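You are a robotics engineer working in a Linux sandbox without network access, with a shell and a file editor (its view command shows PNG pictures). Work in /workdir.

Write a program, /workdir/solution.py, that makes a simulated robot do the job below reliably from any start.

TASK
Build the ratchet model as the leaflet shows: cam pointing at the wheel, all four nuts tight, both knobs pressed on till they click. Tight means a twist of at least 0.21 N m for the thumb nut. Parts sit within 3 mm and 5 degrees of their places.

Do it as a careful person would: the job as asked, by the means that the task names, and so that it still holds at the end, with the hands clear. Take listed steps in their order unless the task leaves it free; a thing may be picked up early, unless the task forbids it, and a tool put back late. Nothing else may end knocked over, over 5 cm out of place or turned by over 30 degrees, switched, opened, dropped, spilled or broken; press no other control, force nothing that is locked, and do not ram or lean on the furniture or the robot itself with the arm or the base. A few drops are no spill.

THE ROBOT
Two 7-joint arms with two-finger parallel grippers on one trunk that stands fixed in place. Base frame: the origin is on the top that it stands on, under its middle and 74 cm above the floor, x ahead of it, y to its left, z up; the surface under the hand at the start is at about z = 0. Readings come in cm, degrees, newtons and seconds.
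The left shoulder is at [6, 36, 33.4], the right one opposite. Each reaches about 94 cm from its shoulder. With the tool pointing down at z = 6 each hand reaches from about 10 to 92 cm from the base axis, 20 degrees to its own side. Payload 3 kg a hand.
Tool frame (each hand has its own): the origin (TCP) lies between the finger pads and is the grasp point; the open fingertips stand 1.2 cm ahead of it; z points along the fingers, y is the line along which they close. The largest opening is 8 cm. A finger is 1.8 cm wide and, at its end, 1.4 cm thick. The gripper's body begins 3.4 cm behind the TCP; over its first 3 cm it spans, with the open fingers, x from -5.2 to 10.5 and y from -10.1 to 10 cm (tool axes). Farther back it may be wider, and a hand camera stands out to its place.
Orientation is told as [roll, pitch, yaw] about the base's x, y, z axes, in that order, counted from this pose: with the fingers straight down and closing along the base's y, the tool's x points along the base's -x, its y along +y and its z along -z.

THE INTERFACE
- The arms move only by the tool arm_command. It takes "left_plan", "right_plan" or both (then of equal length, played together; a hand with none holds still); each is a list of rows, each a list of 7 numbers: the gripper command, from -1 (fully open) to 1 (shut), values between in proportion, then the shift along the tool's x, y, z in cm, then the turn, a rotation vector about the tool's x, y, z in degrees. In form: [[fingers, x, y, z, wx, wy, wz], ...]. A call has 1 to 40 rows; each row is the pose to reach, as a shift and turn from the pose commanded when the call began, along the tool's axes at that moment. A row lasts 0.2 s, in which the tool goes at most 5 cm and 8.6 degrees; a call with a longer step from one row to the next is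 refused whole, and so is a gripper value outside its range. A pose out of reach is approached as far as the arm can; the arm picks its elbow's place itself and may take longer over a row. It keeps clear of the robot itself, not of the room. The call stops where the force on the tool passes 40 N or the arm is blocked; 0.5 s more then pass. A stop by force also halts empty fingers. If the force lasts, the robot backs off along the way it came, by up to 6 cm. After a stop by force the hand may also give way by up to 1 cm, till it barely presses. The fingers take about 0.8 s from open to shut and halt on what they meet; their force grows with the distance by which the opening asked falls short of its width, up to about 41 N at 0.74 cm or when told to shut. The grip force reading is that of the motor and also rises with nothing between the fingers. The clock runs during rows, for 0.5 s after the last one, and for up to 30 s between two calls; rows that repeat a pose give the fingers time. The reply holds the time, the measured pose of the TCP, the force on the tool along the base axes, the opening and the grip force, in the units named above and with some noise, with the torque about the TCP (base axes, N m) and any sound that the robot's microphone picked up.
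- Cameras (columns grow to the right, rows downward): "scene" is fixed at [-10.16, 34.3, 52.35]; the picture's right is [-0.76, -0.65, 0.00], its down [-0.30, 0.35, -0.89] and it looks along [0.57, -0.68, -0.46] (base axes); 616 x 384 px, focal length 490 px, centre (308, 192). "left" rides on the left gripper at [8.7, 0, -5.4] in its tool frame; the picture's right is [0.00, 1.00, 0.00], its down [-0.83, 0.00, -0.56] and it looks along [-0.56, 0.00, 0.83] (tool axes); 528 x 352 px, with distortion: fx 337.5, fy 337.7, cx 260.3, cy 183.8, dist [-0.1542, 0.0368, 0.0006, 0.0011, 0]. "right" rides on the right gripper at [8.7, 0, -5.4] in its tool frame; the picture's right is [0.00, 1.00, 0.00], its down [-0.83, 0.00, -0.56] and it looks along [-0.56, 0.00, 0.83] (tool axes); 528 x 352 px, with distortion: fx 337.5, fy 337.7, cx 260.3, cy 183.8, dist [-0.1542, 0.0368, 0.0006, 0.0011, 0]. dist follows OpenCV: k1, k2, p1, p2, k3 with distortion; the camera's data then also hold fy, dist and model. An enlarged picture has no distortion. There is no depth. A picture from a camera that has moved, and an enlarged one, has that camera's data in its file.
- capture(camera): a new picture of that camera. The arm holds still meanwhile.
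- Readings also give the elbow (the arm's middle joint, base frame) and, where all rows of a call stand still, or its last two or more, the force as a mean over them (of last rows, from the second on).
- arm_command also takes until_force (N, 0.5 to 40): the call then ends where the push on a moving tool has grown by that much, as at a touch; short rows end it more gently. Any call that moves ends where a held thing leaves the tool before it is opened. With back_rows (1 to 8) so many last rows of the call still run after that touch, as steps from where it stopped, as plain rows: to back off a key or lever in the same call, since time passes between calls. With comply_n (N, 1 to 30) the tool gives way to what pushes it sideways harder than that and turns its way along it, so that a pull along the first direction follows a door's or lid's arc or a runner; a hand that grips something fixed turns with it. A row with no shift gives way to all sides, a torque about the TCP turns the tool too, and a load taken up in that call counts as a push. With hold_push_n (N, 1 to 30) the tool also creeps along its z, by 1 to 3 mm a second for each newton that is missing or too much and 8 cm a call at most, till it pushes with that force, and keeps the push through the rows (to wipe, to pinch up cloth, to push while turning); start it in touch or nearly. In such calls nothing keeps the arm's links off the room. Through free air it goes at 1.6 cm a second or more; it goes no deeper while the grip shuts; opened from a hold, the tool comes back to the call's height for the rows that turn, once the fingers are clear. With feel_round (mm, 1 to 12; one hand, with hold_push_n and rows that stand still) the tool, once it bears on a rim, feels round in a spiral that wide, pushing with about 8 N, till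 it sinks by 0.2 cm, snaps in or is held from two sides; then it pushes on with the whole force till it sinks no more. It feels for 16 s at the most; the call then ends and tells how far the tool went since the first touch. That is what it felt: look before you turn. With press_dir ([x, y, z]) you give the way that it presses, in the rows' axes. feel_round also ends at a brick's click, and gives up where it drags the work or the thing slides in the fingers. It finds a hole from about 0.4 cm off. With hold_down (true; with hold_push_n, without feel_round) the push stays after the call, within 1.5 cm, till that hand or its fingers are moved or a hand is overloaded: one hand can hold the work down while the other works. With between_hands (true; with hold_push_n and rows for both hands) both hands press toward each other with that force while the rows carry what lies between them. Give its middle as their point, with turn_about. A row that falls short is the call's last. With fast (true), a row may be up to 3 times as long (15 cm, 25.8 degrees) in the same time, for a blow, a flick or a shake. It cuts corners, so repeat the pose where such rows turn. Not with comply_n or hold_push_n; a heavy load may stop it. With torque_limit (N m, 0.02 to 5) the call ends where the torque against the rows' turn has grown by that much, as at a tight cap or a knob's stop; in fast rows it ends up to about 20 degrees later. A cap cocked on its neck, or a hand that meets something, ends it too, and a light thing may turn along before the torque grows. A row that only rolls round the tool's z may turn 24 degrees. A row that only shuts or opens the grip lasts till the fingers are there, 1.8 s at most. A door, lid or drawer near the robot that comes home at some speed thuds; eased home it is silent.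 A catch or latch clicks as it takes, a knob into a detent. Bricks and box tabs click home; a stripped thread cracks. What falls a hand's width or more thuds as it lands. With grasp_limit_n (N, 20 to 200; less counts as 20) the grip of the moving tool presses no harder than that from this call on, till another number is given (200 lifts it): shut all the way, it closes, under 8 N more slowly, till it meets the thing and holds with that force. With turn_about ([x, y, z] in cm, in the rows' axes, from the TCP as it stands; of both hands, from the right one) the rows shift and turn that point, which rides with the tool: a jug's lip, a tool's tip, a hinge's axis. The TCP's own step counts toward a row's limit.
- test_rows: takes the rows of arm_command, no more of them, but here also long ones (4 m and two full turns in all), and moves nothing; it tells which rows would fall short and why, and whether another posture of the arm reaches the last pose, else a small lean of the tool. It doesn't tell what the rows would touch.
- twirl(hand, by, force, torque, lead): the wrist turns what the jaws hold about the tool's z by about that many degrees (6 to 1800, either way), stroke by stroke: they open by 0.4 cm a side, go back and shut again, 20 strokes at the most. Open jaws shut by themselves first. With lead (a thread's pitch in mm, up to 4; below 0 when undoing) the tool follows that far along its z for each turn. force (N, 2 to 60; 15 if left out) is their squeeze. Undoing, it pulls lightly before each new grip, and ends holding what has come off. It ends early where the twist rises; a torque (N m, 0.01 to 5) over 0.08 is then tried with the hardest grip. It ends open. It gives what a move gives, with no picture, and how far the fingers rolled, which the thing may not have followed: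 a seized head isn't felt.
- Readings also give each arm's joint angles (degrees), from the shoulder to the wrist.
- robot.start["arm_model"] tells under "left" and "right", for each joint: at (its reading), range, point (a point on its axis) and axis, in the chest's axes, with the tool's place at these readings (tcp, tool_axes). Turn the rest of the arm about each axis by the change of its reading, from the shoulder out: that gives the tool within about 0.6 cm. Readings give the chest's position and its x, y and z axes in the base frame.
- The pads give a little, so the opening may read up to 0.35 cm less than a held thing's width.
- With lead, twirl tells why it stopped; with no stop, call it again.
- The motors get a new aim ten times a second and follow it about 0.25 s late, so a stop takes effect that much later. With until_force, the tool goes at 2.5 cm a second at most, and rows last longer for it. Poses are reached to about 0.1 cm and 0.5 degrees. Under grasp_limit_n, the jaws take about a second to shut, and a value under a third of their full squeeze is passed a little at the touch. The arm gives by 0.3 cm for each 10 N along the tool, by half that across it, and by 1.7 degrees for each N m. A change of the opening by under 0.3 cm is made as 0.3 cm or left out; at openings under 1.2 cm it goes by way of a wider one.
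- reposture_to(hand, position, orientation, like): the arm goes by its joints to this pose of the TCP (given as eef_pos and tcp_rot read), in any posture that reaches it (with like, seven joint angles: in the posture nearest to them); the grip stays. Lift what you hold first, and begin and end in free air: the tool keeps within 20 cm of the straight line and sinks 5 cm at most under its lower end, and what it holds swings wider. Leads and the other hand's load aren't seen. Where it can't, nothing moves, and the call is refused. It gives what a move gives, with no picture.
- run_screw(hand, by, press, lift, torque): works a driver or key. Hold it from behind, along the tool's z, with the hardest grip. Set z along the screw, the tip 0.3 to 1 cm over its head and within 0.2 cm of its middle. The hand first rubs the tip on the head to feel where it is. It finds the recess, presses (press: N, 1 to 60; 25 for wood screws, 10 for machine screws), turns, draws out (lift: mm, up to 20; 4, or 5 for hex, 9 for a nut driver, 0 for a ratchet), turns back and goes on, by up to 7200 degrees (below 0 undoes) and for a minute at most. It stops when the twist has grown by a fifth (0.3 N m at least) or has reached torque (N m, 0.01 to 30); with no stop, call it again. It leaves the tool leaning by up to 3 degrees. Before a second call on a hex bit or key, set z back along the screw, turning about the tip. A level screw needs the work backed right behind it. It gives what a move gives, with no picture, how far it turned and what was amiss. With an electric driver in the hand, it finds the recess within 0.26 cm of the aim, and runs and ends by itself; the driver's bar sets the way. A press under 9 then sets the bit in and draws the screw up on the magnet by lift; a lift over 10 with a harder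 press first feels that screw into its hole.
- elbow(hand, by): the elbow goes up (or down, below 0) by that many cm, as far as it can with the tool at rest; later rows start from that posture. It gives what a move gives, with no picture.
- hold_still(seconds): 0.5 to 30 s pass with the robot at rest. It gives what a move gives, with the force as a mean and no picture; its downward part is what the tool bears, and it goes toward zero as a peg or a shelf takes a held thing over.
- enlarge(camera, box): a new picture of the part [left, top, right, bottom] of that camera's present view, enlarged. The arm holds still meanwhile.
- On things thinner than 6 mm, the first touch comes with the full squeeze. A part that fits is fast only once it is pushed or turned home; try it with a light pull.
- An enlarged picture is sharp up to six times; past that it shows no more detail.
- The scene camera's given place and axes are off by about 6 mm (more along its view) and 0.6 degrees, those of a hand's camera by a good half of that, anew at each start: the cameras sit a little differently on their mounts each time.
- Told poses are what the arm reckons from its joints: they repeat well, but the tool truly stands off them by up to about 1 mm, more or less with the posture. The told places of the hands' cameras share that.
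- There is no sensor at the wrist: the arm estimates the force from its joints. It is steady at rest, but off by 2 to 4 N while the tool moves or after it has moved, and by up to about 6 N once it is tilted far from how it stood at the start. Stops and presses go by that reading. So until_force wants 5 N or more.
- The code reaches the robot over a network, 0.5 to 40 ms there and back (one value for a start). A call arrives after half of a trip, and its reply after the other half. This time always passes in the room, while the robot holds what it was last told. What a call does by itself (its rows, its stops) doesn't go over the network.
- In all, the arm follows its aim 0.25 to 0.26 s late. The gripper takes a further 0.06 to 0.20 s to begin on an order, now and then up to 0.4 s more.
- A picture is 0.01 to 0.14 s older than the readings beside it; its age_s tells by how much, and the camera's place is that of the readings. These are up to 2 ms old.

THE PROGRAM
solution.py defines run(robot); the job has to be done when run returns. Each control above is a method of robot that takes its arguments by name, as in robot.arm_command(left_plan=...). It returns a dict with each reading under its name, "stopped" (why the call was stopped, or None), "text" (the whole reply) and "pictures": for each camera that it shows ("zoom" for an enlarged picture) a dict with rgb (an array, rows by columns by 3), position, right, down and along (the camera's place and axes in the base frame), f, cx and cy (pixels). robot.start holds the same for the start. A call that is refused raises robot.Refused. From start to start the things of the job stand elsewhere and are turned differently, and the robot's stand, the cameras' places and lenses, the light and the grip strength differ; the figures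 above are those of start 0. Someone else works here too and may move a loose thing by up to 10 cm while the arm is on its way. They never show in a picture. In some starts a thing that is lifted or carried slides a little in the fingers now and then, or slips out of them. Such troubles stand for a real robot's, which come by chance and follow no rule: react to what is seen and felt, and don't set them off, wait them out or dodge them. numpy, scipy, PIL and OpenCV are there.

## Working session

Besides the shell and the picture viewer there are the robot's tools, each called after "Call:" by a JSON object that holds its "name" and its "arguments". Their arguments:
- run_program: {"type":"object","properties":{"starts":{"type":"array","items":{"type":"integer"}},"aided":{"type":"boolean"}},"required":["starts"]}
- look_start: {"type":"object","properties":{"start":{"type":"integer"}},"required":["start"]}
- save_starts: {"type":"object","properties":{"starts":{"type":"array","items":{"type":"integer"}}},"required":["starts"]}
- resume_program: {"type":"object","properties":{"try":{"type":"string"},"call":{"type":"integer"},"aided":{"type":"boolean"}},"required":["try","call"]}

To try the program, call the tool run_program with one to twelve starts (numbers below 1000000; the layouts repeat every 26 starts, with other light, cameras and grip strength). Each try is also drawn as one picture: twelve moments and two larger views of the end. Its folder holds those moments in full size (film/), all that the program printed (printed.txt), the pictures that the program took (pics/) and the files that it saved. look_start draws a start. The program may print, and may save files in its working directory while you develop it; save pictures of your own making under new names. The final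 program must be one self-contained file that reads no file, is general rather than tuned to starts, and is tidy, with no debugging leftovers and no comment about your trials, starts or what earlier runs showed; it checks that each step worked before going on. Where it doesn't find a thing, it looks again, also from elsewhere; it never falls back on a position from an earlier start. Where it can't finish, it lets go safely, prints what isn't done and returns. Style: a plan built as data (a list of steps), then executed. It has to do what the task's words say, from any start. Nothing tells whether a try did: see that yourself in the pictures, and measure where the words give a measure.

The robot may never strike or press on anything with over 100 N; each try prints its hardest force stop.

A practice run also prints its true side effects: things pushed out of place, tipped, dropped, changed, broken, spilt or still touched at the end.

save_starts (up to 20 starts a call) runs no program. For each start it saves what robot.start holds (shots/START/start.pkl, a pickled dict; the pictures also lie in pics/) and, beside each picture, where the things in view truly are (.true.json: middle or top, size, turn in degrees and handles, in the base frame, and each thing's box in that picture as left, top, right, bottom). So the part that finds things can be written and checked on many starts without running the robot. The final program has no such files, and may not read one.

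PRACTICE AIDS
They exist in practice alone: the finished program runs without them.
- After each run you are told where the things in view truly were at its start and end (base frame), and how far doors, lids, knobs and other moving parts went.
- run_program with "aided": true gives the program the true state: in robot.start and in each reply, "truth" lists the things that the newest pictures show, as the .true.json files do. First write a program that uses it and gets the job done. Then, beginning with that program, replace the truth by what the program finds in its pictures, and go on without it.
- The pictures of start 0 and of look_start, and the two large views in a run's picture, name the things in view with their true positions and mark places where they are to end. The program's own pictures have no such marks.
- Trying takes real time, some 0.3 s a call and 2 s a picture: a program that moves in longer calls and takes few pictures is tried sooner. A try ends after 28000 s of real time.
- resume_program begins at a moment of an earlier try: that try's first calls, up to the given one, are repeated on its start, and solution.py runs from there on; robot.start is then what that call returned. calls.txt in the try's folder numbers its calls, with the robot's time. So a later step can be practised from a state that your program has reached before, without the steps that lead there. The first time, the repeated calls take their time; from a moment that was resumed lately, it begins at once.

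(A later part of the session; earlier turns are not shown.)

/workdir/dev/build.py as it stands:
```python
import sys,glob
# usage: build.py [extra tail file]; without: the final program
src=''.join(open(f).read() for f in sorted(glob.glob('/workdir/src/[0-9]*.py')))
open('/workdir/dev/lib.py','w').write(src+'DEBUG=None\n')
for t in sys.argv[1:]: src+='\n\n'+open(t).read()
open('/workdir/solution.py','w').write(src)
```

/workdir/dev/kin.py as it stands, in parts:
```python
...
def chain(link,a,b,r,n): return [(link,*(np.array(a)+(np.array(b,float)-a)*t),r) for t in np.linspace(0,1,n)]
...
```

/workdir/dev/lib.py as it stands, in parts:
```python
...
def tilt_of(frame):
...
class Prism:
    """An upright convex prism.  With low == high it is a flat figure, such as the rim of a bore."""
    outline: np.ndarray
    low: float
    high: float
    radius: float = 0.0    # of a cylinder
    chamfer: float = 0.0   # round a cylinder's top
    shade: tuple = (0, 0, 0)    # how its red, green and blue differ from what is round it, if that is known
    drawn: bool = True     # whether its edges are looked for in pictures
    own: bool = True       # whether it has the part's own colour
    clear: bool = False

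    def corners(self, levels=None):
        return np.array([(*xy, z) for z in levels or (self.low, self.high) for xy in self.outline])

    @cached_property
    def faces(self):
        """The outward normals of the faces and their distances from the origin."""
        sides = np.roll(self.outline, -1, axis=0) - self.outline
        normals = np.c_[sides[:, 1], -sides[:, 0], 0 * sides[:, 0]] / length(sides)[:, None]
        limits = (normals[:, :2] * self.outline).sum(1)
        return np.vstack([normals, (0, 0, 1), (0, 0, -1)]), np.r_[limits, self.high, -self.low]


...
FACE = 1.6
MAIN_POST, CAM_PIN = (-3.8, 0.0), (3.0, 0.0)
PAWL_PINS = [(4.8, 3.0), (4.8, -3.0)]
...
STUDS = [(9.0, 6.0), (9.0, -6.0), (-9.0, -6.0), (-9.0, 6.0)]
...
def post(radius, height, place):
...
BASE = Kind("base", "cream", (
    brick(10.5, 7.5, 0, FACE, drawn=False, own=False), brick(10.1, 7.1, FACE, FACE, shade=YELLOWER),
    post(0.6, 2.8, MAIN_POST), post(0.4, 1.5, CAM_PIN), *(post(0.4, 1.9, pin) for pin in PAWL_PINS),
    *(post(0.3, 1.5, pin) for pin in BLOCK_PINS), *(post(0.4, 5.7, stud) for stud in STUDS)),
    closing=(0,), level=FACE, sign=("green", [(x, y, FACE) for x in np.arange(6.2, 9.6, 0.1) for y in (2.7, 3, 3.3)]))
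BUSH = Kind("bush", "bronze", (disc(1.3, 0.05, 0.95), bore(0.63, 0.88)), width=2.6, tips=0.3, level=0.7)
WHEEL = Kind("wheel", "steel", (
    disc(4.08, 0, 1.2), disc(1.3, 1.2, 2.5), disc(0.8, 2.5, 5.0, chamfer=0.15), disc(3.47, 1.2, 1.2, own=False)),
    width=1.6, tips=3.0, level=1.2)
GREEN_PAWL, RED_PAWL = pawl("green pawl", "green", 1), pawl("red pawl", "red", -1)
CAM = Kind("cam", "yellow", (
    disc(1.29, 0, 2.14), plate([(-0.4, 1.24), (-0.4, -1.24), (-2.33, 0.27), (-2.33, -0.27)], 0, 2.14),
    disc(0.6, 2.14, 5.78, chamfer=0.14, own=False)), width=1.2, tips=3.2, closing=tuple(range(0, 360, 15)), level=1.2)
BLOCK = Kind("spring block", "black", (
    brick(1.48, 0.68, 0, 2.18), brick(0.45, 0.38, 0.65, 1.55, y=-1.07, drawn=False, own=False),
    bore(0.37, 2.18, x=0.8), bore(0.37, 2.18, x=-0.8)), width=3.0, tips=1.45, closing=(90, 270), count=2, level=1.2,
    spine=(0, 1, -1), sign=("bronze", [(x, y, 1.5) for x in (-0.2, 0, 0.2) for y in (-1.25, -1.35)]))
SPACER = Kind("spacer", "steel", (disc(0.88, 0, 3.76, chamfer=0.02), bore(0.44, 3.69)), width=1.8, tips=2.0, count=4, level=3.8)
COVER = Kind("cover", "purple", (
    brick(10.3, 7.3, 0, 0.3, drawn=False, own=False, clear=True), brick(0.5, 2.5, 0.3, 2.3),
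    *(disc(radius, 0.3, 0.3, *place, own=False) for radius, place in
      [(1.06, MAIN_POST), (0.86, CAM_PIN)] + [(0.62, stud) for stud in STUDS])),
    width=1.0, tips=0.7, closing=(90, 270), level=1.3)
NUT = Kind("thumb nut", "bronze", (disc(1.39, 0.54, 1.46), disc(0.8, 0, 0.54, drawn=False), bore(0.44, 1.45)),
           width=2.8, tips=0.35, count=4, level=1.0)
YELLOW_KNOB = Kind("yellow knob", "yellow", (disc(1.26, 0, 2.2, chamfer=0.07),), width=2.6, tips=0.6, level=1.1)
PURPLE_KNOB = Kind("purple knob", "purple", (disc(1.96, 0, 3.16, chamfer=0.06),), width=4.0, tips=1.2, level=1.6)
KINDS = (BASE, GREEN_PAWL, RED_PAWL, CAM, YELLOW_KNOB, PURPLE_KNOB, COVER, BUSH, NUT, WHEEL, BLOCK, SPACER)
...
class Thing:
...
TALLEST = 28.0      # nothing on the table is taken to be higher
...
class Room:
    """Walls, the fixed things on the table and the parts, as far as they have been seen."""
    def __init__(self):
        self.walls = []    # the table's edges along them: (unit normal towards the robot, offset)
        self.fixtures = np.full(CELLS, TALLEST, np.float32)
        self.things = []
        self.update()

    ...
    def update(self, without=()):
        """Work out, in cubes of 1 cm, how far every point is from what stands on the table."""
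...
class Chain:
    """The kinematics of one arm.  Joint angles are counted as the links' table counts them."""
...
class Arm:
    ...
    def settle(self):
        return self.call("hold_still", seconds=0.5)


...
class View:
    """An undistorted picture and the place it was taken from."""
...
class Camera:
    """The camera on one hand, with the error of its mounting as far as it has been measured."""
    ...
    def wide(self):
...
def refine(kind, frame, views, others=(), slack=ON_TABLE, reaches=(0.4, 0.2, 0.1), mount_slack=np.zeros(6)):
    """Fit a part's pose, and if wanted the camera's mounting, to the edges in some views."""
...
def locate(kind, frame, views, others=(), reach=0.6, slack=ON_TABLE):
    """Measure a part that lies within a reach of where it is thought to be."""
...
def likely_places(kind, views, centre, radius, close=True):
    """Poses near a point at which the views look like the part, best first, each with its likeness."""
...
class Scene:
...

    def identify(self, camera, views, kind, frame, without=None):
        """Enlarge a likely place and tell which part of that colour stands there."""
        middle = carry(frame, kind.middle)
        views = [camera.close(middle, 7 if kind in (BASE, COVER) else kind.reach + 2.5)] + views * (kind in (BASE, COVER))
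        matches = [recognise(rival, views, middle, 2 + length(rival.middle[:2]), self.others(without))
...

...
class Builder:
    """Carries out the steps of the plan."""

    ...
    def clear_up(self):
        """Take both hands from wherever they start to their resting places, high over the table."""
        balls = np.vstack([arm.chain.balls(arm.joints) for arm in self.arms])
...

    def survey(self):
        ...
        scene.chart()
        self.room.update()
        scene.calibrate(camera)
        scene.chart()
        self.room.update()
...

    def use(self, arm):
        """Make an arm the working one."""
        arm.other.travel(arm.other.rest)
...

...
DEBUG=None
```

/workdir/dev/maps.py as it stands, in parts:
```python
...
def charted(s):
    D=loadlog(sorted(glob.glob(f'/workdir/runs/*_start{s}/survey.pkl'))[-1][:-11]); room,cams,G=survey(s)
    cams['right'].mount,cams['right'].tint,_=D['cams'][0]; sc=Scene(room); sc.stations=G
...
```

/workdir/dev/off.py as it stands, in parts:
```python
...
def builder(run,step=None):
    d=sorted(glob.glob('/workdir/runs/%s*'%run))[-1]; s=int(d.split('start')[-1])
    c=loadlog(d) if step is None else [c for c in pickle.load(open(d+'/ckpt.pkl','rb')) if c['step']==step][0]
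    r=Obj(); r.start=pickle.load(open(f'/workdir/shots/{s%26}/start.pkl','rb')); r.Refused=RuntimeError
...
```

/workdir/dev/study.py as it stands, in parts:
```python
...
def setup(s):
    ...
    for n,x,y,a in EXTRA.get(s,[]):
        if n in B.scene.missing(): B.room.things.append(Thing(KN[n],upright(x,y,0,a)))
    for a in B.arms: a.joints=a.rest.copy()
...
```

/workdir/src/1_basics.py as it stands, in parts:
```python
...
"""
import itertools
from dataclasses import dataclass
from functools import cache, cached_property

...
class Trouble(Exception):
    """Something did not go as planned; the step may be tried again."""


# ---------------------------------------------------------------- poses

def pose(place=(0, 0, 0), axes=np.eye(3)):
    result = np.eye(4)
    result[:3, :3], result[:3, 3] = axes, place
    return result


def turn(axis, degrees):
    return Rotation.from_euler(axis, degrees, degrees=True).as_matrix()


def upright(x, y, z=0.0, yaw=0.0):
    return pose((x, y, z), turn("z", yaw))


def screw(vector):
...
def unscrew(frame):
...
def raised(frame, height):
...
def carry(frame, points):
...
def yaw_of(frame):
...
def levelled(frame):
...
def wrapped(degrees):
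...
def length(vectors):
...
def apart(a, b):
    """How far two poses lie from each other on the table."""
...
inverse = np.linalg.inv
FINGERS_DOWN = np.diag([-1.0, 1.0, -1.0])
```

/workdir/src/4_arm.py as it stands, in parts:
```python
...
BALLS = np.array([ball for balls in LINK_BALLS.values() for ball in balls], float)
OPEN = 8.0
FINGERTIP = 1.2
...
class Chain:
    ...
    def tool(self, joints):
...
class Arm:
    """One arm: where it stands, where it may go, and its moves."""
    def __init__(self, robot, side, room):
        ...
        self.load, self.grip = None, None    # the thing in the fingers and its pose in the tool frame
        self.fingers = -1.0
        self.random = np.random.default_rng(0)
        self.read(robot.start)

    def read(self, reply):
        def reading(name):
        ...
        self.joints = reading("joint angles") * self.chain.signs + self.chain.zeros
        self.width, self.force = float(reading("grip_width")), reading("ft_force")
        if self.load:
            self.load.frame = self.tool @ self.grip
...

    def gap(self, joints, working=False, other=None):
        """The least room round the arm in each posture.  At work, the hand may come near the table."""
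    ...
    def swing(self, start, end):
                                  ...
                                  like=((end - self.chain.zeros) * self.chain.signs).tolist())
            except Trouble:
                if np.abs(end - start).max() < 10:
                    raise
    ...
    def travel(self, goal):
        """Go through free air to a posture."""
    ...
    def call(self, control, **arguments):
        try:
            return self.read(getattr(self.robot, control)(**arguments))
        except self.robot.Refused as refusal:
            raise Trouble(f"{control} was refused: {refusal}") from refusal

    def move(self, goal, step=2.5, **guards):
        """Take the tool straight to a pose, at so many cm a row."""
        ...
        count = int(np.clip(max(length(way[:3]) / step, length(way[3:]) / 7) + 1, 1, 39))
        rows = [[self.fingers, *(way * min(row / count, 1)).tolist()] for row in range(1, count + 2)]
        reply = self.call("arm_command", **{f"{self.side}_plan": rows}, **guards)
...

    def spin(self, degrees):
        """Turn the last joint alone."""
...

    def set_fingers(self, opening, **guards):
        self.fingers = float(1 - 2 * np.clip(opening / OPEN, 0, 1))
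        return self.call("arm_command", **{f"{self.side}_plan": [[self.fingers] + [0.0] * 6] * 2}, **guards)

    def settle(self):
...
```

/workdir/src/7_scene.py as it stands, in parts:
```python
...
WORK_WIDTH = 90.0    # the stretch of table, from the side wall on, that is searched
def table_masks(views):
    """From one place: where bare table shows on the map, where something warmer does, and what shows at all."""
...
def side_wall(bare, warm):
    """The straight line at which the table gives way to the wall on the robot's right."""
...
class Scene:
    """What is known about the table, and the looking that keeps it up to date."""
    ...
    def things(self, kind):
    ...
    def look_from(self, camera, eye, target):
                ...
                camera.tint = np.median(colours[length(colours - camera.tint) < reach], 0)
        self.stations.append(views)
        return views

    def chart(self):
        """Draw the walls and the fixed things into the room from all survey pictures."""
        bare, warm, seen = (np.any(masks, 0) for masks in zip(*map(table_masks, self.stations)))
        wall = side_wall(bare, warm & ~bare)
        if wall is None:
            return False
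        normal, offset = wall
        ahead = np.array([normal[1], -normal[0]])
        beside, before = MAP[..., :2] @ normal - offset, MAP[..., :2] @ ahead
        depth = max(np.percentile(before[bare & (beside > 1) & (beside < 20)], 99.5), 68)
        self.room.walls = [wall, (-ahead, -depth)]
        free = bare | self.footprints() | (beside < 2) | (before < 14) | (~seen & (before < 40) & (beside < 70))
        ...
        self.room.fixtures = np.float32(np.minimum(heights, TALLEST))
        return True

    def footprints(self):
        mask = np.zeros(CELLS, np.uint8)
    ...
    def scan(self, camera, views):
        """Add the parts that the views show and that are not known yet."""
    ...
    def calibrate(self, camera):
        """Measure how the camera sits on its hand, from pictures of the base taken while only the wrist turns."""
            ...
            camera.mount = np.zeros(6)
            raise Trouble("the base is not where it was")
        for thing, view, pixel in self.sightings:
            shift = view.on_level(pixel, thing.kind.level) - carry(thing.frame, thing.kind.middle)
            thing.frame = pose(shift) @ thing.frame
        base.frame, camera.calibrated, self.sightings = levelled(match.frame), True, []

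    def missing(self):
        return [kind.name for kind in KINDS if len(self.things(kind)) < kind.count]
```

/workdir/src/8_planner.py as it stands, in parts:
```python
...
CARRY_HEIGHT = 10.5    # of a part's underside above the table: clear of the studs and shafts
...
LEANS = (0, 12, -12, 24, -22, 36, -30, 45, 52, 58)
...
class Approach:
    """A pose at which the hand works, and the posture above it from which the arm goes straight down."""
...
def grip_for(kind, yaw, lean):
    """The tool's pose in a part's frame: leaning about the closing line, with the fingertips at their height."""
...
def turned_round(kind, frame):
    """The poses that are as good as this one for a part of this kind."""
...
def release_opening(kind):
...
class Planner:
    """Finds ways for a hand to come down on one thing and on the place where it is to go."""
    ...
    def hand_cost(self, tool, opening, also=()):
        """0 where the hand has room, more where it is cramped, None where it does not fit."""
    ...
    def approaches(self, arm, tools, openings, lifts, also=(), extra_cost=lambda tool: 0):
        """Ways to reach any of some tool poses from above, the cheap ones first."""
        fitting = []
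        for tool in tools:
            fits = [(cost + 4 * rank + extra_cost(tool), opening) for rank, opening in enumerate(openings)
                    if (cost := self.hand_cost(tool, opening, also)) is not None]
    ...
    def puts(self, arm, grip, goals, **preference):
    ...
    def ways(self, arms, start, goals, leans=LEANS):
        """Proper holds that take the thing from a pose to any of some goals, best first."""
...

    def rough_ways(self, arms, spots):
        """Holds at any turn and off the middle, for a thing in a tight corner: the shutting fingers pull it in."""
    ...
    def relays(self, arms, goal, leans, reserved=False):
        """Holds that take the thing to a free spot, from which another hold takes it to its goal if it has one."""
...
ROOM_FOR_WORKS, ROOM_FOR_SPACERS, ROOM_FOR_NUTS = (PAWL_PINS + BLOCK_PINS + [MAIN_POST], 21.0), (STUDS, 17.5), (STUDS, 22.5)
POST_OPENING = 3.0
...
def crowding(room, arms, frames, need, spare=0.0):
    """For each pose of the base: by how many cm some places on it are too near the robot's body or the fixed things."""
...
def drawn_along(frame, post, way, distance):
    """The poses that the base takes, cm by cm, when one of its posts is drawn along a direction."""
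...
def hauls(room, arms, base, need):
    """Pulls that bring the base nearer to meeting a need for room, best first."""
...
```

```bash
cd /workdir; python3 - <<'E'
s=open('src/4_arm.py').read()
s=s.replace('''        self.fingers = -1.0
''','''        self.fingers = -1.0
        self.failed = []    # tool poses at which something went wrong
''')
s=s.replace('''        self.width, self.force = float(reading("grip_width")), reading("ft_force")
''','''        self.width, self.force, self.twist = float(reading("grip_width")), reading("ft_force"), reading("torque")[2]
''')
s=s.replace('''        try:
            return self.read(getattr(self.robot, control)(**arguments))
        except self.robot.Refused as refusal:
            raise Trouble(f"{control} was refused: {refusal}") from refusal
''','''        try:
            reply = self.read(getattr(self.robot, control)(**arguments))
        except self.robot.Refused as refusal:
            raise Refusal(f"{control} was refused: {refusal}") from refusal
        if self.load and (self.width < 0.3 or "left the tool" in reply["text"]):
            thing, self.load = self.load, None
            raise Slipped(thing)
        return reply

    def play(self, steps, **guards):
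        """Send rows of shifts and turns in the tool's axes, with the fingers as they are."""
        reply = self.call("arm_command", **{f"{self.side}_plan": [[self.fingers, *map(float, step)] for step in steps]}, **guards)
        if "out of reach" in reply["text"]:
            raise Trouble(f"the {self.side} hand fell short")
        return reply
''')
s=s.replace('''            except Trouble:
                if np.abs(end - start).max() < 10:''','''            except Refusal:
                if np.abs(end - start).max() < 10:''')
a=s.index('        rows = [[self.fingers, *(way'); b=s.index('    def spin(')
s=s[:a]+'''        return self.play([way * min(row / count, 1) for row in range(1, count + 2)], **guards)

    def roll(self, degrees, advance=0.0, **guards):
        """Turn the tool about its own axis, and shift it along that axis."""
        count = int(abs(degrees) / 23) + 1
        return self.play(np.linspace(0, (0, 0, advance, 0, 0, degrees), count + 1)[1:], **guards)

'''+s[b:]
s=s.replace('''    def set_fingers(self, opening, **guards):
        self.fingers = float(1 - 2 * np.clip(opening / OPEN, 0, 1))
        return self.call("arm_command", **{f"{self.side}_plan": [[self.fingers] + [0.0] * 6] * 2}, **guards)
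''','''    def set_fingers(self, opening):
        self.fingers = float(1 - 2 * np.clip(opening / OPEN, 0, 1))
        return self.play(np.zeros((2, 6)))
''')
open('src/4_arm.py','w').write(s)
s=open('src/1_basics.py').read()
s=s.replace('''may be tried again."""
''','''may be tried again."""


class Refusal(Trouble):
    """The robot would not make a move."""


class Astray(Trouble):
    """A thing is not where it was thought to be."""

    def __init__(self, thing, words="is not where it was"):
        super().__init__(f"the {thing.kind.name} {words}")
        self.thing = thing


class Slipped(Astray):
    def __init__(self, thing):
        super().__init__(thing, "slipped out of the fingers")
''')
open('src/1_basics.py','w').write(s)

s=open('src/8_planner.py').read()
s=s.replace('''        for tool in tools:
            fits =''','''        for tool in (tool for tool in tools if all(length(tool - failed).max() > 0.2 for failed in arm.failed)):
            fits =''').replace('length(tool - failed).max() > 0.2 for failed','np.abs((tool - failed) * (2, 2, 2, 0.3)).max() > 0.2 for failed')
s=s.replace('''    def rough_ways(''','''    def sweep(self, arm):
        """An upright hold on a round thing from which the hand can turn far, and how far it can."""
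        grip, opening, angles = grip_for(self.kind, 0, 0), self.kind.width + 0.8, np.arange(-155.0, 156, 5)
        tools, options = [frame @ grip for frame in turned_round(self.kind, self.thing.frame)], []
        for approach in self.approaches(arm, tools, [opening], [CARRY_HEIGHT - self.thing.frame[2, 3]]):
            turns = angles[angles >= approach.joints[6]] - approach.joints[6]
            joints = approach.joints + turns[:, None] * np.eye(7)[6]
            free = (arm.gap(joints, working=True, other=arm.other.rest) > 0.7) & np.array(
                [self.hand_cost(tool, opening) is not None for tool in arm.chain.tool(joints)], bool)
            stroke = turns[np.logical_and.accumulate(free)].max(initial=0)
            options += [(approach.cost + 6000 / stroke, approach, stroke)] if stroke > 60 else []
        return min(options, key=lambda option: option[0], default=None)

    def rough_ways(''')
open('src/8_planner.py','w').write(s)

s=open('src/7_scene.py').read()
s=s.replace('''        self.stations.append(views)
        return views
''','''        return views

    def look_over(self, camera, point, height=40):
        """Pictures of a point and what is round it, from as nearly overhead as the arm allows."""
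        towards = np.array([34.0, -20.0]) - point[:2]
        for aside, rise in ((0, 0), (6, 2), (13, 4), (22, 8)):
            try:
                eye = point[:2] + aside * towards / max(length(towards), 1)
                return self.look_from(camera, (*eye, height + rise), (*point[:2], 0))
            except Trouble:
                continue
        raise Trouble("no place to look from")
''')
s=s.replace('''            raise Trouble("the base is not where it was")
''','''            raise Astray(base)
''')
s=s.replace('''        base.frame, camera.calibrated, self.sightings = levelled(match.frame), True, []
''','''        self.move_base(match.frame)
        camera.calibrated, self.sightings = True, []

    def move_base(self, frame):
        """Note a new pose for the base and for all that is built on it."""
        base = self.things(BASE)[0]
        base.frame = levelled(frame)
        for thing in self.room.things:
            if thing.seat is not None:
                thing.frame = base.frame @ thing.seat

    def find_base(self, views, guesses=()):
        """Find the base anew, at one of some guessed poses or by its colour."""
        base = self.things(BASE)[0]
        loose = [thing for thing in self.others(base) if thing.seat is None]
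        by_colour = [frame @ upright(0, 0, 0, 180 * (frame[0, :2] @ base.frame[0, :2] < 0))
                     for _, frame in likely_places(BASE, views, base.frame[:3, 3], 14)[:2]]
        match = max((refine(BASE, frame, views, loose, (1, 1, 0.03, 0, 0, 5), (1.0, 0.5, 0.25, 0.1))
                     for frame in (*guesses, *by_colour, base.frame)), key=lambda match: match.support * (match.shown > 0.3))
        if DEBUG: DEBUG('findbase', views, BASE, base.frame, [match])
        if match.support < 0.6:
            raise Astray(base)
        self.move_base(match.frame)

    def review(self, camera, point, doubted=()):
        """Look again round a point: forget the loose things that are gone from there, and add what is new."""
        views = self.look_over(camera, point)
        for thing in [thing for thing in self.room.things if thing.seat is None and thing.kind is not BASE]:
            if thing in doubted:
                self.room.things.remove(thing)
            elif length(thing.frame[:2, 3] - point[:2]) < 9:
                close = [camera.close(carry(thing.frame, thing.kind.middle), min(thing.kind.reach + 2, 7))]
                match = locate(thing.kind, thing.frame, close, self.others(thing))
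                if match.support > 0.55:
                    thing.frame = match.frame
                elif match.shown > 0.7:
                    self.room.things.remove(thing)
        self.scan(camera, views)
        self.room.update()

    def search(self, camera, first, kinds=KINDS):
        """Look all over the table, from a point outwards, until no part of these kinds is missing."""
        normal, offset = self.room.walls[0]
        points = [np.array([x, (offset + beside - x * normal[0]) / normal[1]])
                  for x in (16, 34, 52) for beside in np.arange(8, WORK_WIDTH, 17)]
        for point in sorted(points, key=lambda point: length(point - first[:2])):
            if not set(self.missing()) & set(kinds):
                break
            with suppress(Trouble):
                self.scan(camera, self.look_over(camera, point))
                self.room.update()
''')
s=s.replace('return [kind.name for kind in KINDS if len','return [kind for kind in KINDS if len')
open('src/7_scene.py','w').write(s)
s=open('src/1_basics.py').read()
s=s.replace('import itertools\n','import itertools\nfrom contextlib import suppress\n')
open('src/1_basics.py','w').write(s)
E
sed -i 's/if n in B.scene.missing()/if KN[n] in B.scene.missing()/' dev/study.py
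cat > src/9_job.py <<'E'


# ---------------------------------------------------------------- the work

IN_HAND = (0.15, 0.15, 0.05, 0, 0, 2)
ON_SEAT = (0.05, 0.05, 0.5, 0, 0, 10)
THREAD_LEAD = 0.125 / 360    # cm for each degree
TRIES = 6


@dataclass
class Place:
    """Where a part belongs on the base."""
    kind: Kind
    seat: np.ndarray    # its pose when it is home
    entry: float        # height of the top of what it goes onto
    rest: float = 0.0   # how high over its seat it stays until it is screwed or pressed home


class Builder:
    """Carries out the steps of the plan."""

    def __init__(self, robot):
        self.room = Room()
        self.scene = Scene(self.room)
        self.arms = [Arm(robot, side, self.room) for side in ("right", "left")]
        self.arms[0].other, self.arms[1].other = self.arms[::-1]
        for arm in self.arms:
            arm.camera = Camera(arm)
        self.arm = self.arms[0]    # the one at work
        self.origin = None         # where its load was taken up

    @property
    def base(self):
        return self.scene.things(BASE)[0]

    def seated(self, place):
        """The part that has been put in a place, if any."""
        return next((thing for thing in self.scene.things(place.kind)
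                     if thing.seat is not None and apart(thing.seat, place.seat) < 1), None)

    # ------------------------------------------------------------ looking

    def clear_up(self):
        """Take both hands from wherever they start to their resting places, high over the table."""
        balls = np.vstack([arm.chain.balls(arm.joints) for arm in self.arms])
        radii = np.tile(BALLS[:, 3], 2) + 2
        near_walls = [(np.array([0.0, 1.0]), -52.0), (np.array([-1.0, 0.0]), -72.0)]
        self.room.walls = [(normal, min(offset, (balls[:, :2] @ normal - radii).min())) for normal, offset in near_walls]
        for arm in self.arms[::-1]:
            if arm.tool[2, 3] < TALLEST + 6:
                arm.move(raised(arm.tool, TALLEST + 6 - arm.tool[2, 3]), until_force=15)
            arm.travel(arm.rest)
        self.room.walls = near_walls

    def survey(self):
        """Find the wall, the fixed things and the parts, and measure the right hand's camera on the base."""
        self.clear_up()
        scene, camera = self.scene, self.arm.camera
        for eye, target in (((34, -36, 52), (36, -46, 0)), ((38, -32, 56), (38, -54, 0)), ((30, -26, 50), (32, -40, 0))):
            views = scene.look_from(camera, eye, target)
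            if wall := side_wall(*table_masks(views)[:2]):
                break
        else:
            raise Trouble("the table's edge was not found")
        self.room.walls[0], scene.stations = wall, [views]
        scene.scan(camera, views)
        for x, y, target_x, target_y in STATIONS:
            with suppress(Trouble):
                scene.stations.append(scene.look_from(camera, (x, wall[1] + y, 48), (target_x, wall[1] + target_y, 0)))
                scene.scan(camera, scene.stations[-1])
        scene.chart()
        scene.search(camera, self.arm.tool[:3, 3], [BASE])
        if not scene.things(BASE):
            raise Trouble("the base was not found")
        scene.calibrate(camera)
        scene.chart()
        if scene.missing():
            scene.search(camera, self.arm.tool[:3, 3])
            scene.chart()

    def use(self, arm):
        """Make an arm the working one."""
        self.room.update([arm.load])
        arm.other.travel(arm.other.rest)
        self.arm = arm
        if not arm.camera.calibrated:
            self.scene.look_from(arm.camera, (34, -8, 50), (34, -12, 0))
            self.scene.calibrate(arm.camera)

    def close_up(self, thing, margin):
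        return self.arm.camera.close(carry(thing.frame, thing.kind.middle), min(thing.kind.reach + margin, 6))

    def measure_base(self, views):
        base = self.base
        others = [thing for thing in self.scene.others(base)]
        match = refine(BASE, base.frame, views, others, (0.5, 0.5, 0.08, 0.1, 0.1, 2))
        if DEBUG: DEBUG('base', views, BASE, base.frame, [match])
        if match.support < 0.6:
            raise Astray(base)
        self.scene.move_base(match.frame)

    def measure_seated(self, thing):
        """See how a part sits on the base; returns how far it is from its seat."""
        self.measure_base([self.arm.camera.wide()])
        views = [self.close_up(thing, 1.0)] + [self.arm.camera.wide() for _ in range(thing.kind is COVER)]
        match = refine(thing.kind, thing.frame, views, self.scene.others(thing), ON_SEAT)
        if DEBUG: DEBUG('placed', views, thing.kind, thing.frame, [match])
        if match.support < 0.45:
            raise Astray(thing, "is not in its place")
        return unscrew(inverse(thing.frame) @ match.frame)

    def check_hold(self):
        """See how the load sits in the fingers."""
        arm, thing = self.arm, self.arm.load
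        views = [self.close_up(thing, 0.6)]
        match = locate(thing.kind, thing.frame, views, reach=0.3, slack=IN_HAND)
        if DEBUG: DEBUG('hold', views, thing.kind, thing.frame, [match])
        if match.support > 0.5:
            arm.grip, thing.frame = inverse(arm.tool) @ match.frame, match.frame

    # ------------------------------------------------------------ taking and putting down

    def come_over(self, arm, approach):
        self.use(arm)
        arm.travel(approach.hover)
        if not arm.load:
            arm.set_fingers(approach.opening)
        arm.settle()

    def descend(self, approach, tool):
        """Go down from over a pose to it, with empty fingers; tells whether the way was free."""
        arm = self.arm
        arm.failed.append(approach.tool)
        arm.move(raised(tool, 0.75 * approach.lift))
        free = not arm.move(tool, until_force=8)["stopped"]
        if free:
            arm.failed.pop()
        return free

    def take(self, way):
        arm, thing, approach, kind = way.arm, way.thing, way.take, way.thing.kind
        grip, others = inverse(thing.frame) @ approach.tool, self.scene.others(thing)

        def note(match, least):
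            if match.support < least:
                raise Astray(thing)
            thing.frame = match.frame if kind.closing else pose(match.frame[:3, 3], thing.frame[:3, :3])

        self.come_over(arm, approach)
        views = [self.close_up(thing, 1.2)] + [arm.camera.wide() for _ in range(kind is COVER)]
        match = locate(kind, thing.frame, views, others)
        if DEBUG: DEBUG('hover', views, kind, thing.frame, [match])
        note(match, 0.5)
        if not self.descend(approach, thing.frame @ grip):
            raise Astray(thing)
        if not way.rough:
            views.append(self.close_up(thing, 0.6))
            near = locate(kind, thing.frame, views[-1:], others, 0.3)
            if DEBUG: DEBUG('grasp', views, kind, thing.frame, [near])
            note(near, 0.4)
            note(refine(kind, near.frame, views, others, (0.2, 0.2, 0.1, 0, 0, 2), (0.2, 0.1)), 0.3)
            arm.move(thing.frame @ grip)
        arm.set_fingers(0)
        if arm.width < 0.8 or not (way.rough or -0.5 < arm.width - kind.width < 0.25):
            raise Astray(thing)
        if way.rough:
            thing.frame = pose(arm.tool[:3, 1] * ((arm.tool - thing.frame)[:3, 3] @ arm.tool[:3, 1])) @ thing.frame
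        arm.load, arm.grip = thing, inverse(arm.tool) @ thing.frame
        self.origin = Approach(arm.tool, arm.joints, approach.hover, approach.lift, approach.opening, 0)
        if arm.move(raised(arm.tool, approach.lift))["stopped"]:
            raise Trouble(f"the {kind.name} caught on something")

    def set_down(self, approach):
        """Put the load on the table, and look where it stands."""
        arm, thing = self.arm, self.arm.load
        self.come_over(arm, approach)
        arm.move(raised(approach.tool, 2), until_force=10)
        arm.move(raised(approach.tool, -0.3), step=0.3, until_force=7)
        arm.load, thing.frame = None, upright(*thing.frame[:2, 3], 0, yaw_of(thing.frame))
        arm.set_fingers(min(arm.width + 0.8, max(approach.opening, arm.width + 0.5)))
        arm.move(raised(approach.tool, approach.lift))
        self.room.update()
        return thing

    def relay(self, way):
        self.take(way)
        thing = self.set_down(way.put)
        if way.rough:
            self.scene.review(self.arm.camera, thing.frame[:3, 3], [thing])

    def fetch(self, place):
        """Take up a part for a place, in a hold that will put it there."""
        leans = (0,) if place.kind is NUT else LEANS
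        for _ in range(4):
            goal = self.base.frame @ place.seat
            self.scene.search(self.arm.camera, goal[:3, 3], [place.kind])
            loose = sorted((thing for thing in self.scene.things(place.kind) if thing.seat is None),
                           key=lambda thing: apart(thing.frame, goal))
            if not loose:
                raise Trouble(f"no {place.kind.name} was found")
            planners = [Planner(self.room, thing) for thing in loose]
            if way := first(way for planner in planners for way in planner.ways(self.arms, planner.thing.frame, [goal], leans)):
                return self.take(way)
            if way := first(way for planner in planners for way in planner.relays(self.arms, goal, leans)):
                self.relay(way)
            elif not self.make_room(([place.seat[:2, 3]], 26.0)):
                break
        raise Trouble(f"no way was found to bring the {place.kind.name} to its place")

    # ------------------------------------------------------------ building

    def make_room(self, need):
        """Draw the base away from the robot's body until some places on it can be worked on; tells whether it was moved."""
        for count in range(8):
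            if not crowding(self.room, self.arms, [self.base.frame], need)[0]:
                break
            haul = first(hauls(self.room, self.arms, self.base, need))
            if not haul:
                break
            if not haul.blockers:
                self.draw_base(haul)
            for thing in haul.blockers:
                way = first(Planner(self.room, thing).relays(self.arms, None, LEANS, haul.swept))
                if not way:
                    raise Trouble(f"the {thing.kind.name} cannot be moved out of the base's way")
                self.relay(way)
        return count > 0

    def draw_base(self, haul):
        arm, base = haul.arm, self.base
        grip = inverse(base.frame) @ haul.take.tool
        self.come_over(arm, haul.take)
        self.measure_base([arm.camera.wide()])
        if not self.descend(haul.take, base.frame @ grip):
            raise Astray(base)
        arm.set_fingers(0)
        if not 0.5 < arm.width < 1.4:
            raise Astray(base)
        start, level = base.frame @ grip, arm.tool[2, 3]
        pieces = int(length(haul.shift) / 4) + 1
        for share in np.arange(1, pieces + 1) / pieces:
            if arm.move(pose(share * haul.shift + (0, 0, 0.2)) @ start, step=0.15)["stopped"] or arm.width < 0.5:
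                arm.failed.append(haul.take.tool)
                break
            if DEBUG: print('   drawn', arm.force, arm.width)
        arm.set_fingers(POST_OPENING)
        place = arm.tool[:3, 3] * (1, 1, 0)
        arm.move(raised(arm.tool, haul.take.lift + level - arm.tool[2, 3]))
        distance = round(length(place[:2] - start[:2, 3]))
        spin = yaw_of(drawn_along(base.frame, haul.post, haul.shift / length(haul.shift), distance)[-1])
        guesses = [upright(*place, spin + error) @ pose(-haul.post * (1, 1, 0)) for error in (0, 6, -6, 12, -12, 18, -18)]
        self.scene.move_base(guesses[0])
        self.room.update()
        self.scene.find_base(self.scene.look_over(arm.camera, base.frame[:3, 3]), guesses)
        if DEBUG: print('   base turned', wrapped(yaw_of(base.frame) - spin).round(), 'more than thought')

    def bring(self, place):
        """Carry the load to just above what it goes onto; returns the seat that it is lined up with, and the approach."""
        arm, thing = self.arm, self.arm.load
        middle = self.base.frame[:2, 3]
        approach = first(Planner(self.room, thing).puts(
            arm, inverse(arm.grip), [self.base.frame @ place.seat], extra_cost=lambda tool: tool[:2, 0] @ (middle - tool[:2, 3])))
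        if not approach:
            raise Trouble(f"this hold does not bring the {thing.kind.name} to its place")
        seat = inverse(self.base.frame) @ approach.tool @ arm.grip
        seat = place.seat if thing.kind.closing else pose(place.seat[:3, 3], turn("z", yaw_of(seat)))

        def go_to(height, **guards):
            return arm.move(raised(self.base.frame @ seat, height - seat[2, 3]) @ inverse(arm.grip), **guards)

        self.come_over(arm, approach)
        self.check_hold()
        views = [arm.camera.wide()]
        self.measure_base(views)
        arm.failed.append(approach.tool)
        go_to(CARRY_HEIGHT - 1.5)
        go_to(place.entry + 0.7, until_force=10)
        self.check_hold()
        self.measure_base(views + [arm.camera.wide()])
        go_to(place.entry + 0.3, step=0.3)
        return seat, approach

    def lower(self, place, seat):
        """Let the load down its post, feeling for the way in if it comes to stand on the rim."""
        arm, thing = self.arm, self.arm.load
        goal = raised(self.base.frame @ seat, place.rest)
        rim = place.entry - goal[2, 3]
        for force in (7, 10, 10, 12):
            arm.move(raised(goal, -0.25) @ inverse(arm.grip), step=0.3, until_force=force)
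            height = thing.frame[2, 3] - goal[2, 3]
            if DEBUG: print('   down %.2f' % height, arm.force)
            if height < 0.15:
                return
            if force == 10 and height > rim - min(0.5, rim / 2):
                arm.play(np.zeros((3, 6)), hold_push_n=8, feel_round=3, press_dir=(-arm.tool[2, :3]).tolist())
                if thing.frame[2, 3] < goal[2, 3] + height - 0.15:
                    goal = pose((*thing.frame[:2, 3], goal[2, 3]), goal[:3, :3])
        if height > rim - min(0.7, rim / 2):
            raise Trouble(f"the {thing.kind.name} does not go onto its post")

    def put(self, place):
        """Fetch a part and put it on its post."""
        if self.seated(place):
            return
        self.fetch(place)
        arm, thing = self.arm, self.arm.load
        seat, approach = self.bring(place)
        self.lower(place, seat)
        arm.load, thing.seat = None, raised(seat, place.rest)
        arm.failed.clear()
        self.scene.move_base(self.base.frame)
        arm.set_fingers(release_opening(thing.kind))
        arm.move(raised(arm.tool, approach.lift))
        arm.set_fingers(OPEN)
        error = self.measure_seated(thing)
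        if DEBUG: print('   placed', error[[0, 1, 2, 5]].round(2))

    def twists(self):
        """The twist against the hand as it rolls on in small steps."""
        readings = []
        for _ in range(12):
            self.arm.roll(5)
            readings.append(self.arm.twist)
        self.arm.roll(0)
        return np.array(readings)

    def tighten(self, place):
        """Screw a nut down stroke by stroke, until the fingers feel it hold and slide round it."""
        nut = self.seated(place)
        planner = Planner(self.room, nut)
        options = [(option, arm) for arm in self.arms if (option := planner.sweep(arm))]
        if not options:
            raise Trouble("there is no room to turn the nut")
        (_, approach, stroke), arm = min(options, key=lambda pair: pair[0][0] + 25 * self.arms.index(pair[1]))
        grip = inverse(nut.frame) @ approach.tool
        self.come_over(arm, approach)
        self.measure_base([arm.camera.wide()])
        if not self.descend(approach, nut.frame @ grip):
            raise Astray(self.base)
        idle = self.twists().mean()
        arm.roll(-60)
        turned, needed = 0, (nut.seat[2, 3] - place.seat[2, 3]) / THREAD_LEAD
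        while turned < needed + 1500:
            arm.move(nut.frame @ grip, step=0.3)
            start = arm.joints[6]
            arm.set_fingers(0)
            if abs(arm.width - NUT.width) > 0.3:
                raise Astray(nut, "is not in its place")
            if turned > needed - 100:
                twists = self.twists() - idle
                if DEBUG: print('   twists %.0f idle %.2f' % (turned - needed, idle), twists.round(2), arm.force)
                if np.sort(twists)[-3:].mean() > 0.2:
                    arm.roll(min(30, stroke - 60))
                    break
            left = stroke - (arm.joints[6] - start)
            arm.roll(left, 0.1 + min(left * THREAD_LEAD, nut.seat[2, 3] - place.seat[2, 3]), torque_limit=0.3)
            turned += arm.joints[6] - start
            nut.seat = raised(nut.seat, -min((arm.joints[6] - start) * THREAD_LEAD, nut.seat[2, 3] - place.seat[2, 3]))
            self.scene.move_base(self.base.frame)
            if DEBUG: print('   stroke %.0f/%.0f z %.2f' % (arm.joints[6] - start, stroke, arm.tool[2, 3]), arm.force, arm.joints.round(), arm.twist)
            arm.set_fingers(approach.opening)
            arm.roll(start - arm.joints[6], -0.1)
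        else:
            raise Trouble("the nut does not come tight")
        nut.seat = pose(place.seat[:3, 3], nut.seat[:3, :3])
        arm.set_fingers(approach.opening)
        arm.move(raised(arm.tool, approach.lift + place.rest))
        arm.set_fingers(OPEN)
        error = self.measure_seated(nut)
        if DEBUG: print('   nut home', error[[0, 1, 2]].round(2))

    def press(self, place):
        """Press a knob down its shaft with shut fingers until it clicks."""
        knob = self.seated(place)
        planner, top = Planner(self.room, knob), pose((0, 0, place.kind.height + FINGERTIP), FINGERS_DOWN)
        tools = [frame @ top for frame in turned_round(place.kind, knob.frame)]
        arm, approach = first((arm, approach) for arm in self.arms for approach in planner.approaches(arm, tools, [0], [3.0])) or (None, None)
        if not approach:
            raise Trouble(f"the {knob.kind.name} is out of reach")
        grip = inverse(knob.frame) @ approach.tool
        self.come_over(arm, approach)
        self.measure_base([arm.camera.wide()])
        arm.move(raised(knob.frame @ grip, 0.5), until_force=10)
        clicked = False
        for force in (28, 33):
            reply = arm.move(raised(knob.frame @ grip, -1.8), step=0.08, until_force=force)
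            clicked = "snap" in reply["text"] or "click" in reply["text"]
            if DEBUG: print('   pressed', clicked, arm.force, (arm.tool - knob.frame @ grip)[:3, 3].round(2))
            arm.move(raised(knob.frame @ grip, 0.5))
            if clicked:
                break
        arm.move(raised(knob.frame @ grip, approach.lift))
        if not clicked:
            raise Trouble(f"the {knob.kind.name} did not click")
        knob.seat = pose(place.seat[:3, 3], knob.seat[:3, :3])

    def withdraw(self):
        self.room.update()
        for arm in (self.arm, self.arm.other):
            arm.travel(arm.rest)

    # ------------------------------------------------------------ when something goes wrong

    def back_off(self):
        """Let go of what is not carried, rise from the work, and put any load back where it came from."""
        arm = self.arm
        if not arm.load and arm.fingers == 1 and arm.width > 0.3:
            arm.set_fingers(arm.width + 0.7)
        with suppress(Trouble):
            lowest = arm.load.frame[2, 3] if arm.load else arm.tool[2, 3] - 2
            if lowest < CARRY_HEIGHT:
                arm.move(raised(arm.tool, CARRY_HEIGHT - lowest))
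        return [self.set_down(self.origin)] if arm.load else []

    def recover(self, trouble):
        """Back off and bring what is known of the table up to date."""
        doubted, scene = self.back_off(), self.scene
        if not self.arm.camera.calibrated:
            self.use(self.arms[0])
        if not self.arm.camera.calibrated:
            return
        thing = getattr(trouble, "thing", None)
        self.arm.set_fingers(OPEN)
        if thing and thing.kind is not BASE and thing.seat is None:
            doubted.append(thing)
        else:
            scene.find_base(scene.look_over(self.arm.camera, self.base.frame[:3, 3]))
        for thing in doubted:
            scene.review(self.arm.camera, thing.frame[:3, 3], [thing])
            scene.search(self.arm.camera, thing.frame[:3, 3], [thing.kind])

    def attempt(self, step):
        """Carry out a step, with several tries; returns the last trouble if it could not be done."""
        trouble = None
        for _ in range(TRIES):
            try:
                if trouble:
                    self.recover(trouble)
                step.action(self, *step.arguments)
                return None
            except Trouble as error:
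                print(f"{step.words}: {error}")
                trouble = error
        return trouble


# ---------------------------------------------------------------- the plan

@dataclass
class Step:
    words: str
    action: object
    arguments: tuple = ()


def first(items):
    return next(iter(items), None)


def putting(place, where):
    return Step(f"put the {place.kind.name} {where}", Builder.put, (place,))


STATIONS = [(32, 42, 34, 40), (34, 70, 36, 70), (22, 55, 14, 55), (26, 18, 18, 14), (52, 15, 56, 11)]
STUD_TOP = FACE + 5.7
NUTS = [Place(NUT, upright(*stud, 5.88), STUD_TOP, rest=0.74) for stud in STUDS]
KNOBS = [Place(YELLOW_KNOB, upright(*CAM_PIN, 6.1), FACE + 5.8, rest=0.18),
         Place(PURPLE_KNOB, upright(*MAIN_POST, 6.1), FACE + 6.0, rest=0.18)]
PLAN = [
    Step("find the parts", Builder.survey),
    Step("make room for the works", Builder.make_room, (ROOM_FOR_WORKS,)),
    putting(Place(BUSH, upright(*MAIN_POST, FACE), FACE + 2.8), "on the main post"),
    putting(Place(WHEEL, upright(*MAIN_POST, FACE + 1.0), FACE + 2.8), "on the bush"),
    putting(Place(GREEN_PAWL, upright(*PAWL_PINS[0], FACE), FACE + 2.2), "on its pin"),
    putting(Place(RED_PAWL, upright(*PAWL_PINS[1], FACE), FACE + 2.2), "on its pin"),
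    putting(Place(CAM, upright(*CAM_PIN, FACE), FACE + 2.2), "between the pawls, pointing at the wheel"),
    putting(Place(BLOCK, upright(1.8, 5.2, FACE), FACE + 1.6), "beside the green pawl"),
    putting(Place(BLOCK, upright(1.8, -5.2, FACE, 180), FACE + 1.6), "beside the red pawl"),
    Step("make room for the spacers", Builder.make_room, (ROOM_FOR_SPACERS,)),
    *(putting(Place(SPACER, upright(*stud, FACE), STUD_TOP), f"on stud {n}") for n, stud in enumerate(STUDS, 1)),
    putting(Place(COVER, upright(0, 0, FACE + 3.8), FACE + 6.0), "on the spacers"),
    Step("make room for the nuts", Builder.make_room, (ROOM_FOR_NUTS,)),
    *(step for n, place in enumerate(NUTS, 1)
      for step in (putting(place, f"on stud {n}"), Step(f"tighten nut {n}", Builder.tighten, (place,)))),
    *(step for place in KNOBS
      for step in (putting(place, "on its shaft"), Step(f"press the {place.kind.name} on", Builder.press, (place,)))),
    Step("take the hands clear", Builder.withdraw),
]


def run(robot):
    builder = Builder(robot)
    for number, step in enumerate(PLAN):
        if builder.attempt(step):
            with suppress(Trouble):
                builder.back_off()
                builder.withdraw()
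            print("Not done: " + "; ".join(step.words for step in PLAN[number:]) + ".")
            return
    print("The ratchet model is built.")
E
python3 - <<'E'
s=open('/workdir/src/7_scene.py').read()
s=s.replace('''        if wall is None:
            return False
''','''        wall = wall or self.room.walls[0]
''').replace('''        return True

    def footprints''','''        self.room.update()

    def footprints''').replace('''        wall = side_wall(bare, warm & ~bare)
        wall = wall or self.room.walls[0]
''','''        wall = side_wall(bare, warm & ~bare) or self.room.walls[0]
''')
open('/workdir/src/7_scene.py','w').write(s)
E
python3 dev/build.py; python3 -c "
import sys; sys.path.insert(0,'dev'); import lib; print(len(lib.PLAN))"
```

```text
29
```

```bash
cd /workdir; cat > dev/tail_log.py <<'E'
import os,pickle,time,traceback,glob,copy,builtins
np.set_printoptions(suppress=True,precision=2,linewidth=200)
def pack(v):
    return dict(png=cv2.imencode('.jpg',v.rgb,[1,96])[1],tool=v.tool,opening=v.opening,joints=v.joints,other=v.other_joints,focal=v.focal,middle=v.middle,side=v.camera.arm.side,mount=v.camera.mount.copy(),tint=v.camera.tint)
LOG=[]; B=None; CK=[]; CLOCK=[0]; TRUTH=[[]]; DBG=open('dbg.txt','w'); NOTES=[]
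def print(*a):
    builtins.print('%4.0f'%CLOCK[0],*a,file=DBG,flush=True)
    if a and not str(a[0]).startswith((' ','=')): NOTES.append('%.0f %s'%(CLOCK[0],' '.join(map(str,a))))
WORD={'base':'base','bush':'bush','wheel':'wheel','green pawl':'green','red pawl':'red m','cam':'cam','spring block':'block','spacer':'spacer','cover':'model cover','thumb nut':'nut','yellow knob':'yellow k','purple knob':'purple'}
def true_of(kind,frame):
    c=[t for t in TRUTH[0] if WORD[kind.name] in t['name']]
    return min(c,key=lambda t:length(np.array(t['centre'])-frame[:3,3]),default=None)
def DEBUG(tag,views,kind,frame,matches):
    LOG.append(dict(tag=tag,clock=CLOCK[0],views=[pack(v) for v in (views[:1] if tag=='identify' else views)],kind=kind.name,frame=frame,things=[(t.kind.name,t.frame) for t in B.room.things],matches=[(m.kind.name,m.frame,m.support,m.shown,m.score) for m in matches if m],truth=TRUTH[0]))
    m=max(filter(None,matches),key=lambda m:m.score,default=None)
    if not m: return
    t=true_of(m.kind,m.frame)
    print('  ',len(LOG)-1,tag,m.kind.name,np.r_[m.frame[:3,3],yaw_of(m.frame)],'d',np.r_[(m.frame-frame)[:3,3],wrapped(yaw_of(m.frame)-yaw_of(frame))],'%.2f/%.2f'%(m.support,m.shown),'' if not t else 'T %s %s t%s'%(t['centre'],t['yaw'],t.get('tilt')))
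_read=Arm.read
def _r(self,reply):
    CLOCK[0]=reply['clock']
    if reply.get('stopped') and 'as much as was asked' not in reply['stopped']: print('   STOP',reply['stopped'][:110])
    if 'heard' in reply.get('text',''): print('   SOUND',reply['text'].split('heard')[1][:40].split('\n')[0])
    return _read(self,reply)
Arm.read=_r
_cut=Camera.cut
def _k(self,box):
    reply=self.arm.robot.enlarge(camera=self.arm.side,box=[int(e) for e in box]); TRUTH[0]=reply.get('truth',[]); return View(reply['pictures']['zoom'],self)
Camera.cut=_k
_take=Builder.take
def _t(self,w):
    print('  take',w.thing.kind.name,w.arm.side,'lean %.0f lift %.1f cost %.0f/%.0f'%((180-tilt_of(w.take.tool))*np.sign(w.take.tool[2,0]),w.take.lift,w.take.cost,w.put.cost),'ROUGH'*w.rough); _take(self,w); print('   width',w.arm.width)
Builder.take=_t
def state(B):
    return dict(things=[(t.kind.name,t.frame,t.support,t.seat) for t in B.room.things],walls=list(B.room.walls),fixtures=B.room.fixtures,cams=[(a.camera.mount,a.camera.tint,a.camera.calibrated) for a in B.arms],
      data=[{k:v for k,v in a.camera.data.items() if k!='rgb'} for a in B.arms],joints=B.arms[0].joints.copy(),fingers=[a.fingers for a in B.arms],clock=CLOCK[0],arm=B.arms.index(B.arm))
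def checkpoint(i):
    B.arms[0].call('hold_still',seconds=0.55); CK.append(dict(step=i,**state(B))); print('== step',i,PLAN[i].words if i<len(PLAN) else '')
def restore(robot):
    for f in sorted(glob.glob('/workdir/runs/*/ckpt.pkl'))[::-1]:
        if f.split('start')[-1].split('/')[0]!=os.getcwd().split('start')[-1]: continue
        for c in sorted(pickle.load(open(f,'rb')),key=lambda c:abs(c['clock']-robot.start['clock'])):
            if abs(c['clock']-robot.start['clock'])<2+.03*c['clock'] and length(Chain('right').tool(c['joints'])[:3,3]-robot.start['right_eef_pos'])<1.5:
                print('restored',f[14:17],c['step'],c['clock'],robot.start['clock'])
                robot.start['pictures']={s:dict(d,rgb=np.zeros((352,528,3),'u1')) for s,d in zip(('right','left'),c['data'])}
                B=Builder(robot); KN={k.name:k for k in KINDS}; B.arm=B.arms[c['arm']]
                B.room.things=[Thing(KN[n],f,s,seat) for n,f,s,seat in c['things']]; B.room.walls=c['walls']; B.room.fixtures=c['fixtures']
                for a,cam,fi in zip(B.arms,c['cams'],c['fingers']): a.camera.mount,a.camera.tint,a.camera.calibrated=cam; a.fingers=fi
                B.room.update(); return B,c['step']
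    raise SystemExit('no checkpoint %s %s'%(robot.start['clock'],robot.start['right_eef_pos']))
def dump():
    if B.scene.stations: pickle.dump([[pack(v) for v in g] for g in B.scene.stations],open('survey.pkl','wb'))
    pickle.dump(dict(log=LOG,**state(B)),open('log.pkl','wb')); pickle.dump(CK,open('ckpt.pkl','wb'))
def run(robot):
    global B
    t=time.time(); i=0
    if robot.start['clock']>0: B,i=restore(robot)
    else: B=Builder(robot)
    try:
        for i in range(i,min(len(PLAN),int(globals().get('LAST',99)))):
            if i: checkpoint(i)
            if B.attempt(PLAN[i]): print('GAVE UP',i); break
            if i==0 and B.scene.missing(): print('missing',[k.name for k in B.scene.missing()])
        else: print('DONE')
    except Exception: print(traceback.format_exc()[-420:])
    print('real %.0fs'%(time.time()-t)); dump(); builtins.print(' | '.join(NOTES)[-900:])
E
cat > dev/ck.py <<'E'
import sys,re,glob
d=sorted(glob.glob('/workdir/runs/%s*'%sys.argv[1]))[-1]
calls=[l.split() for l in open(d+'/calls.txt') if '0.55' in l and 'hold_still' in l]
steps=re.findall(r'(\d+) == step (\d+)',open(d+'/dbg.txt').read())
print(d[14:],' '.join('%s:%s'%(n,min(calls,key=lambda c:abs(float(c[1])-float(t)))[0]) for t,n in steps))
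E
python3 dev/build.py dev/tail_log.py; grep hold_still runs/049*/calls.txt | head -2
```

```text
9 18.5 s hold_still
16 25.5 s hold_still
```

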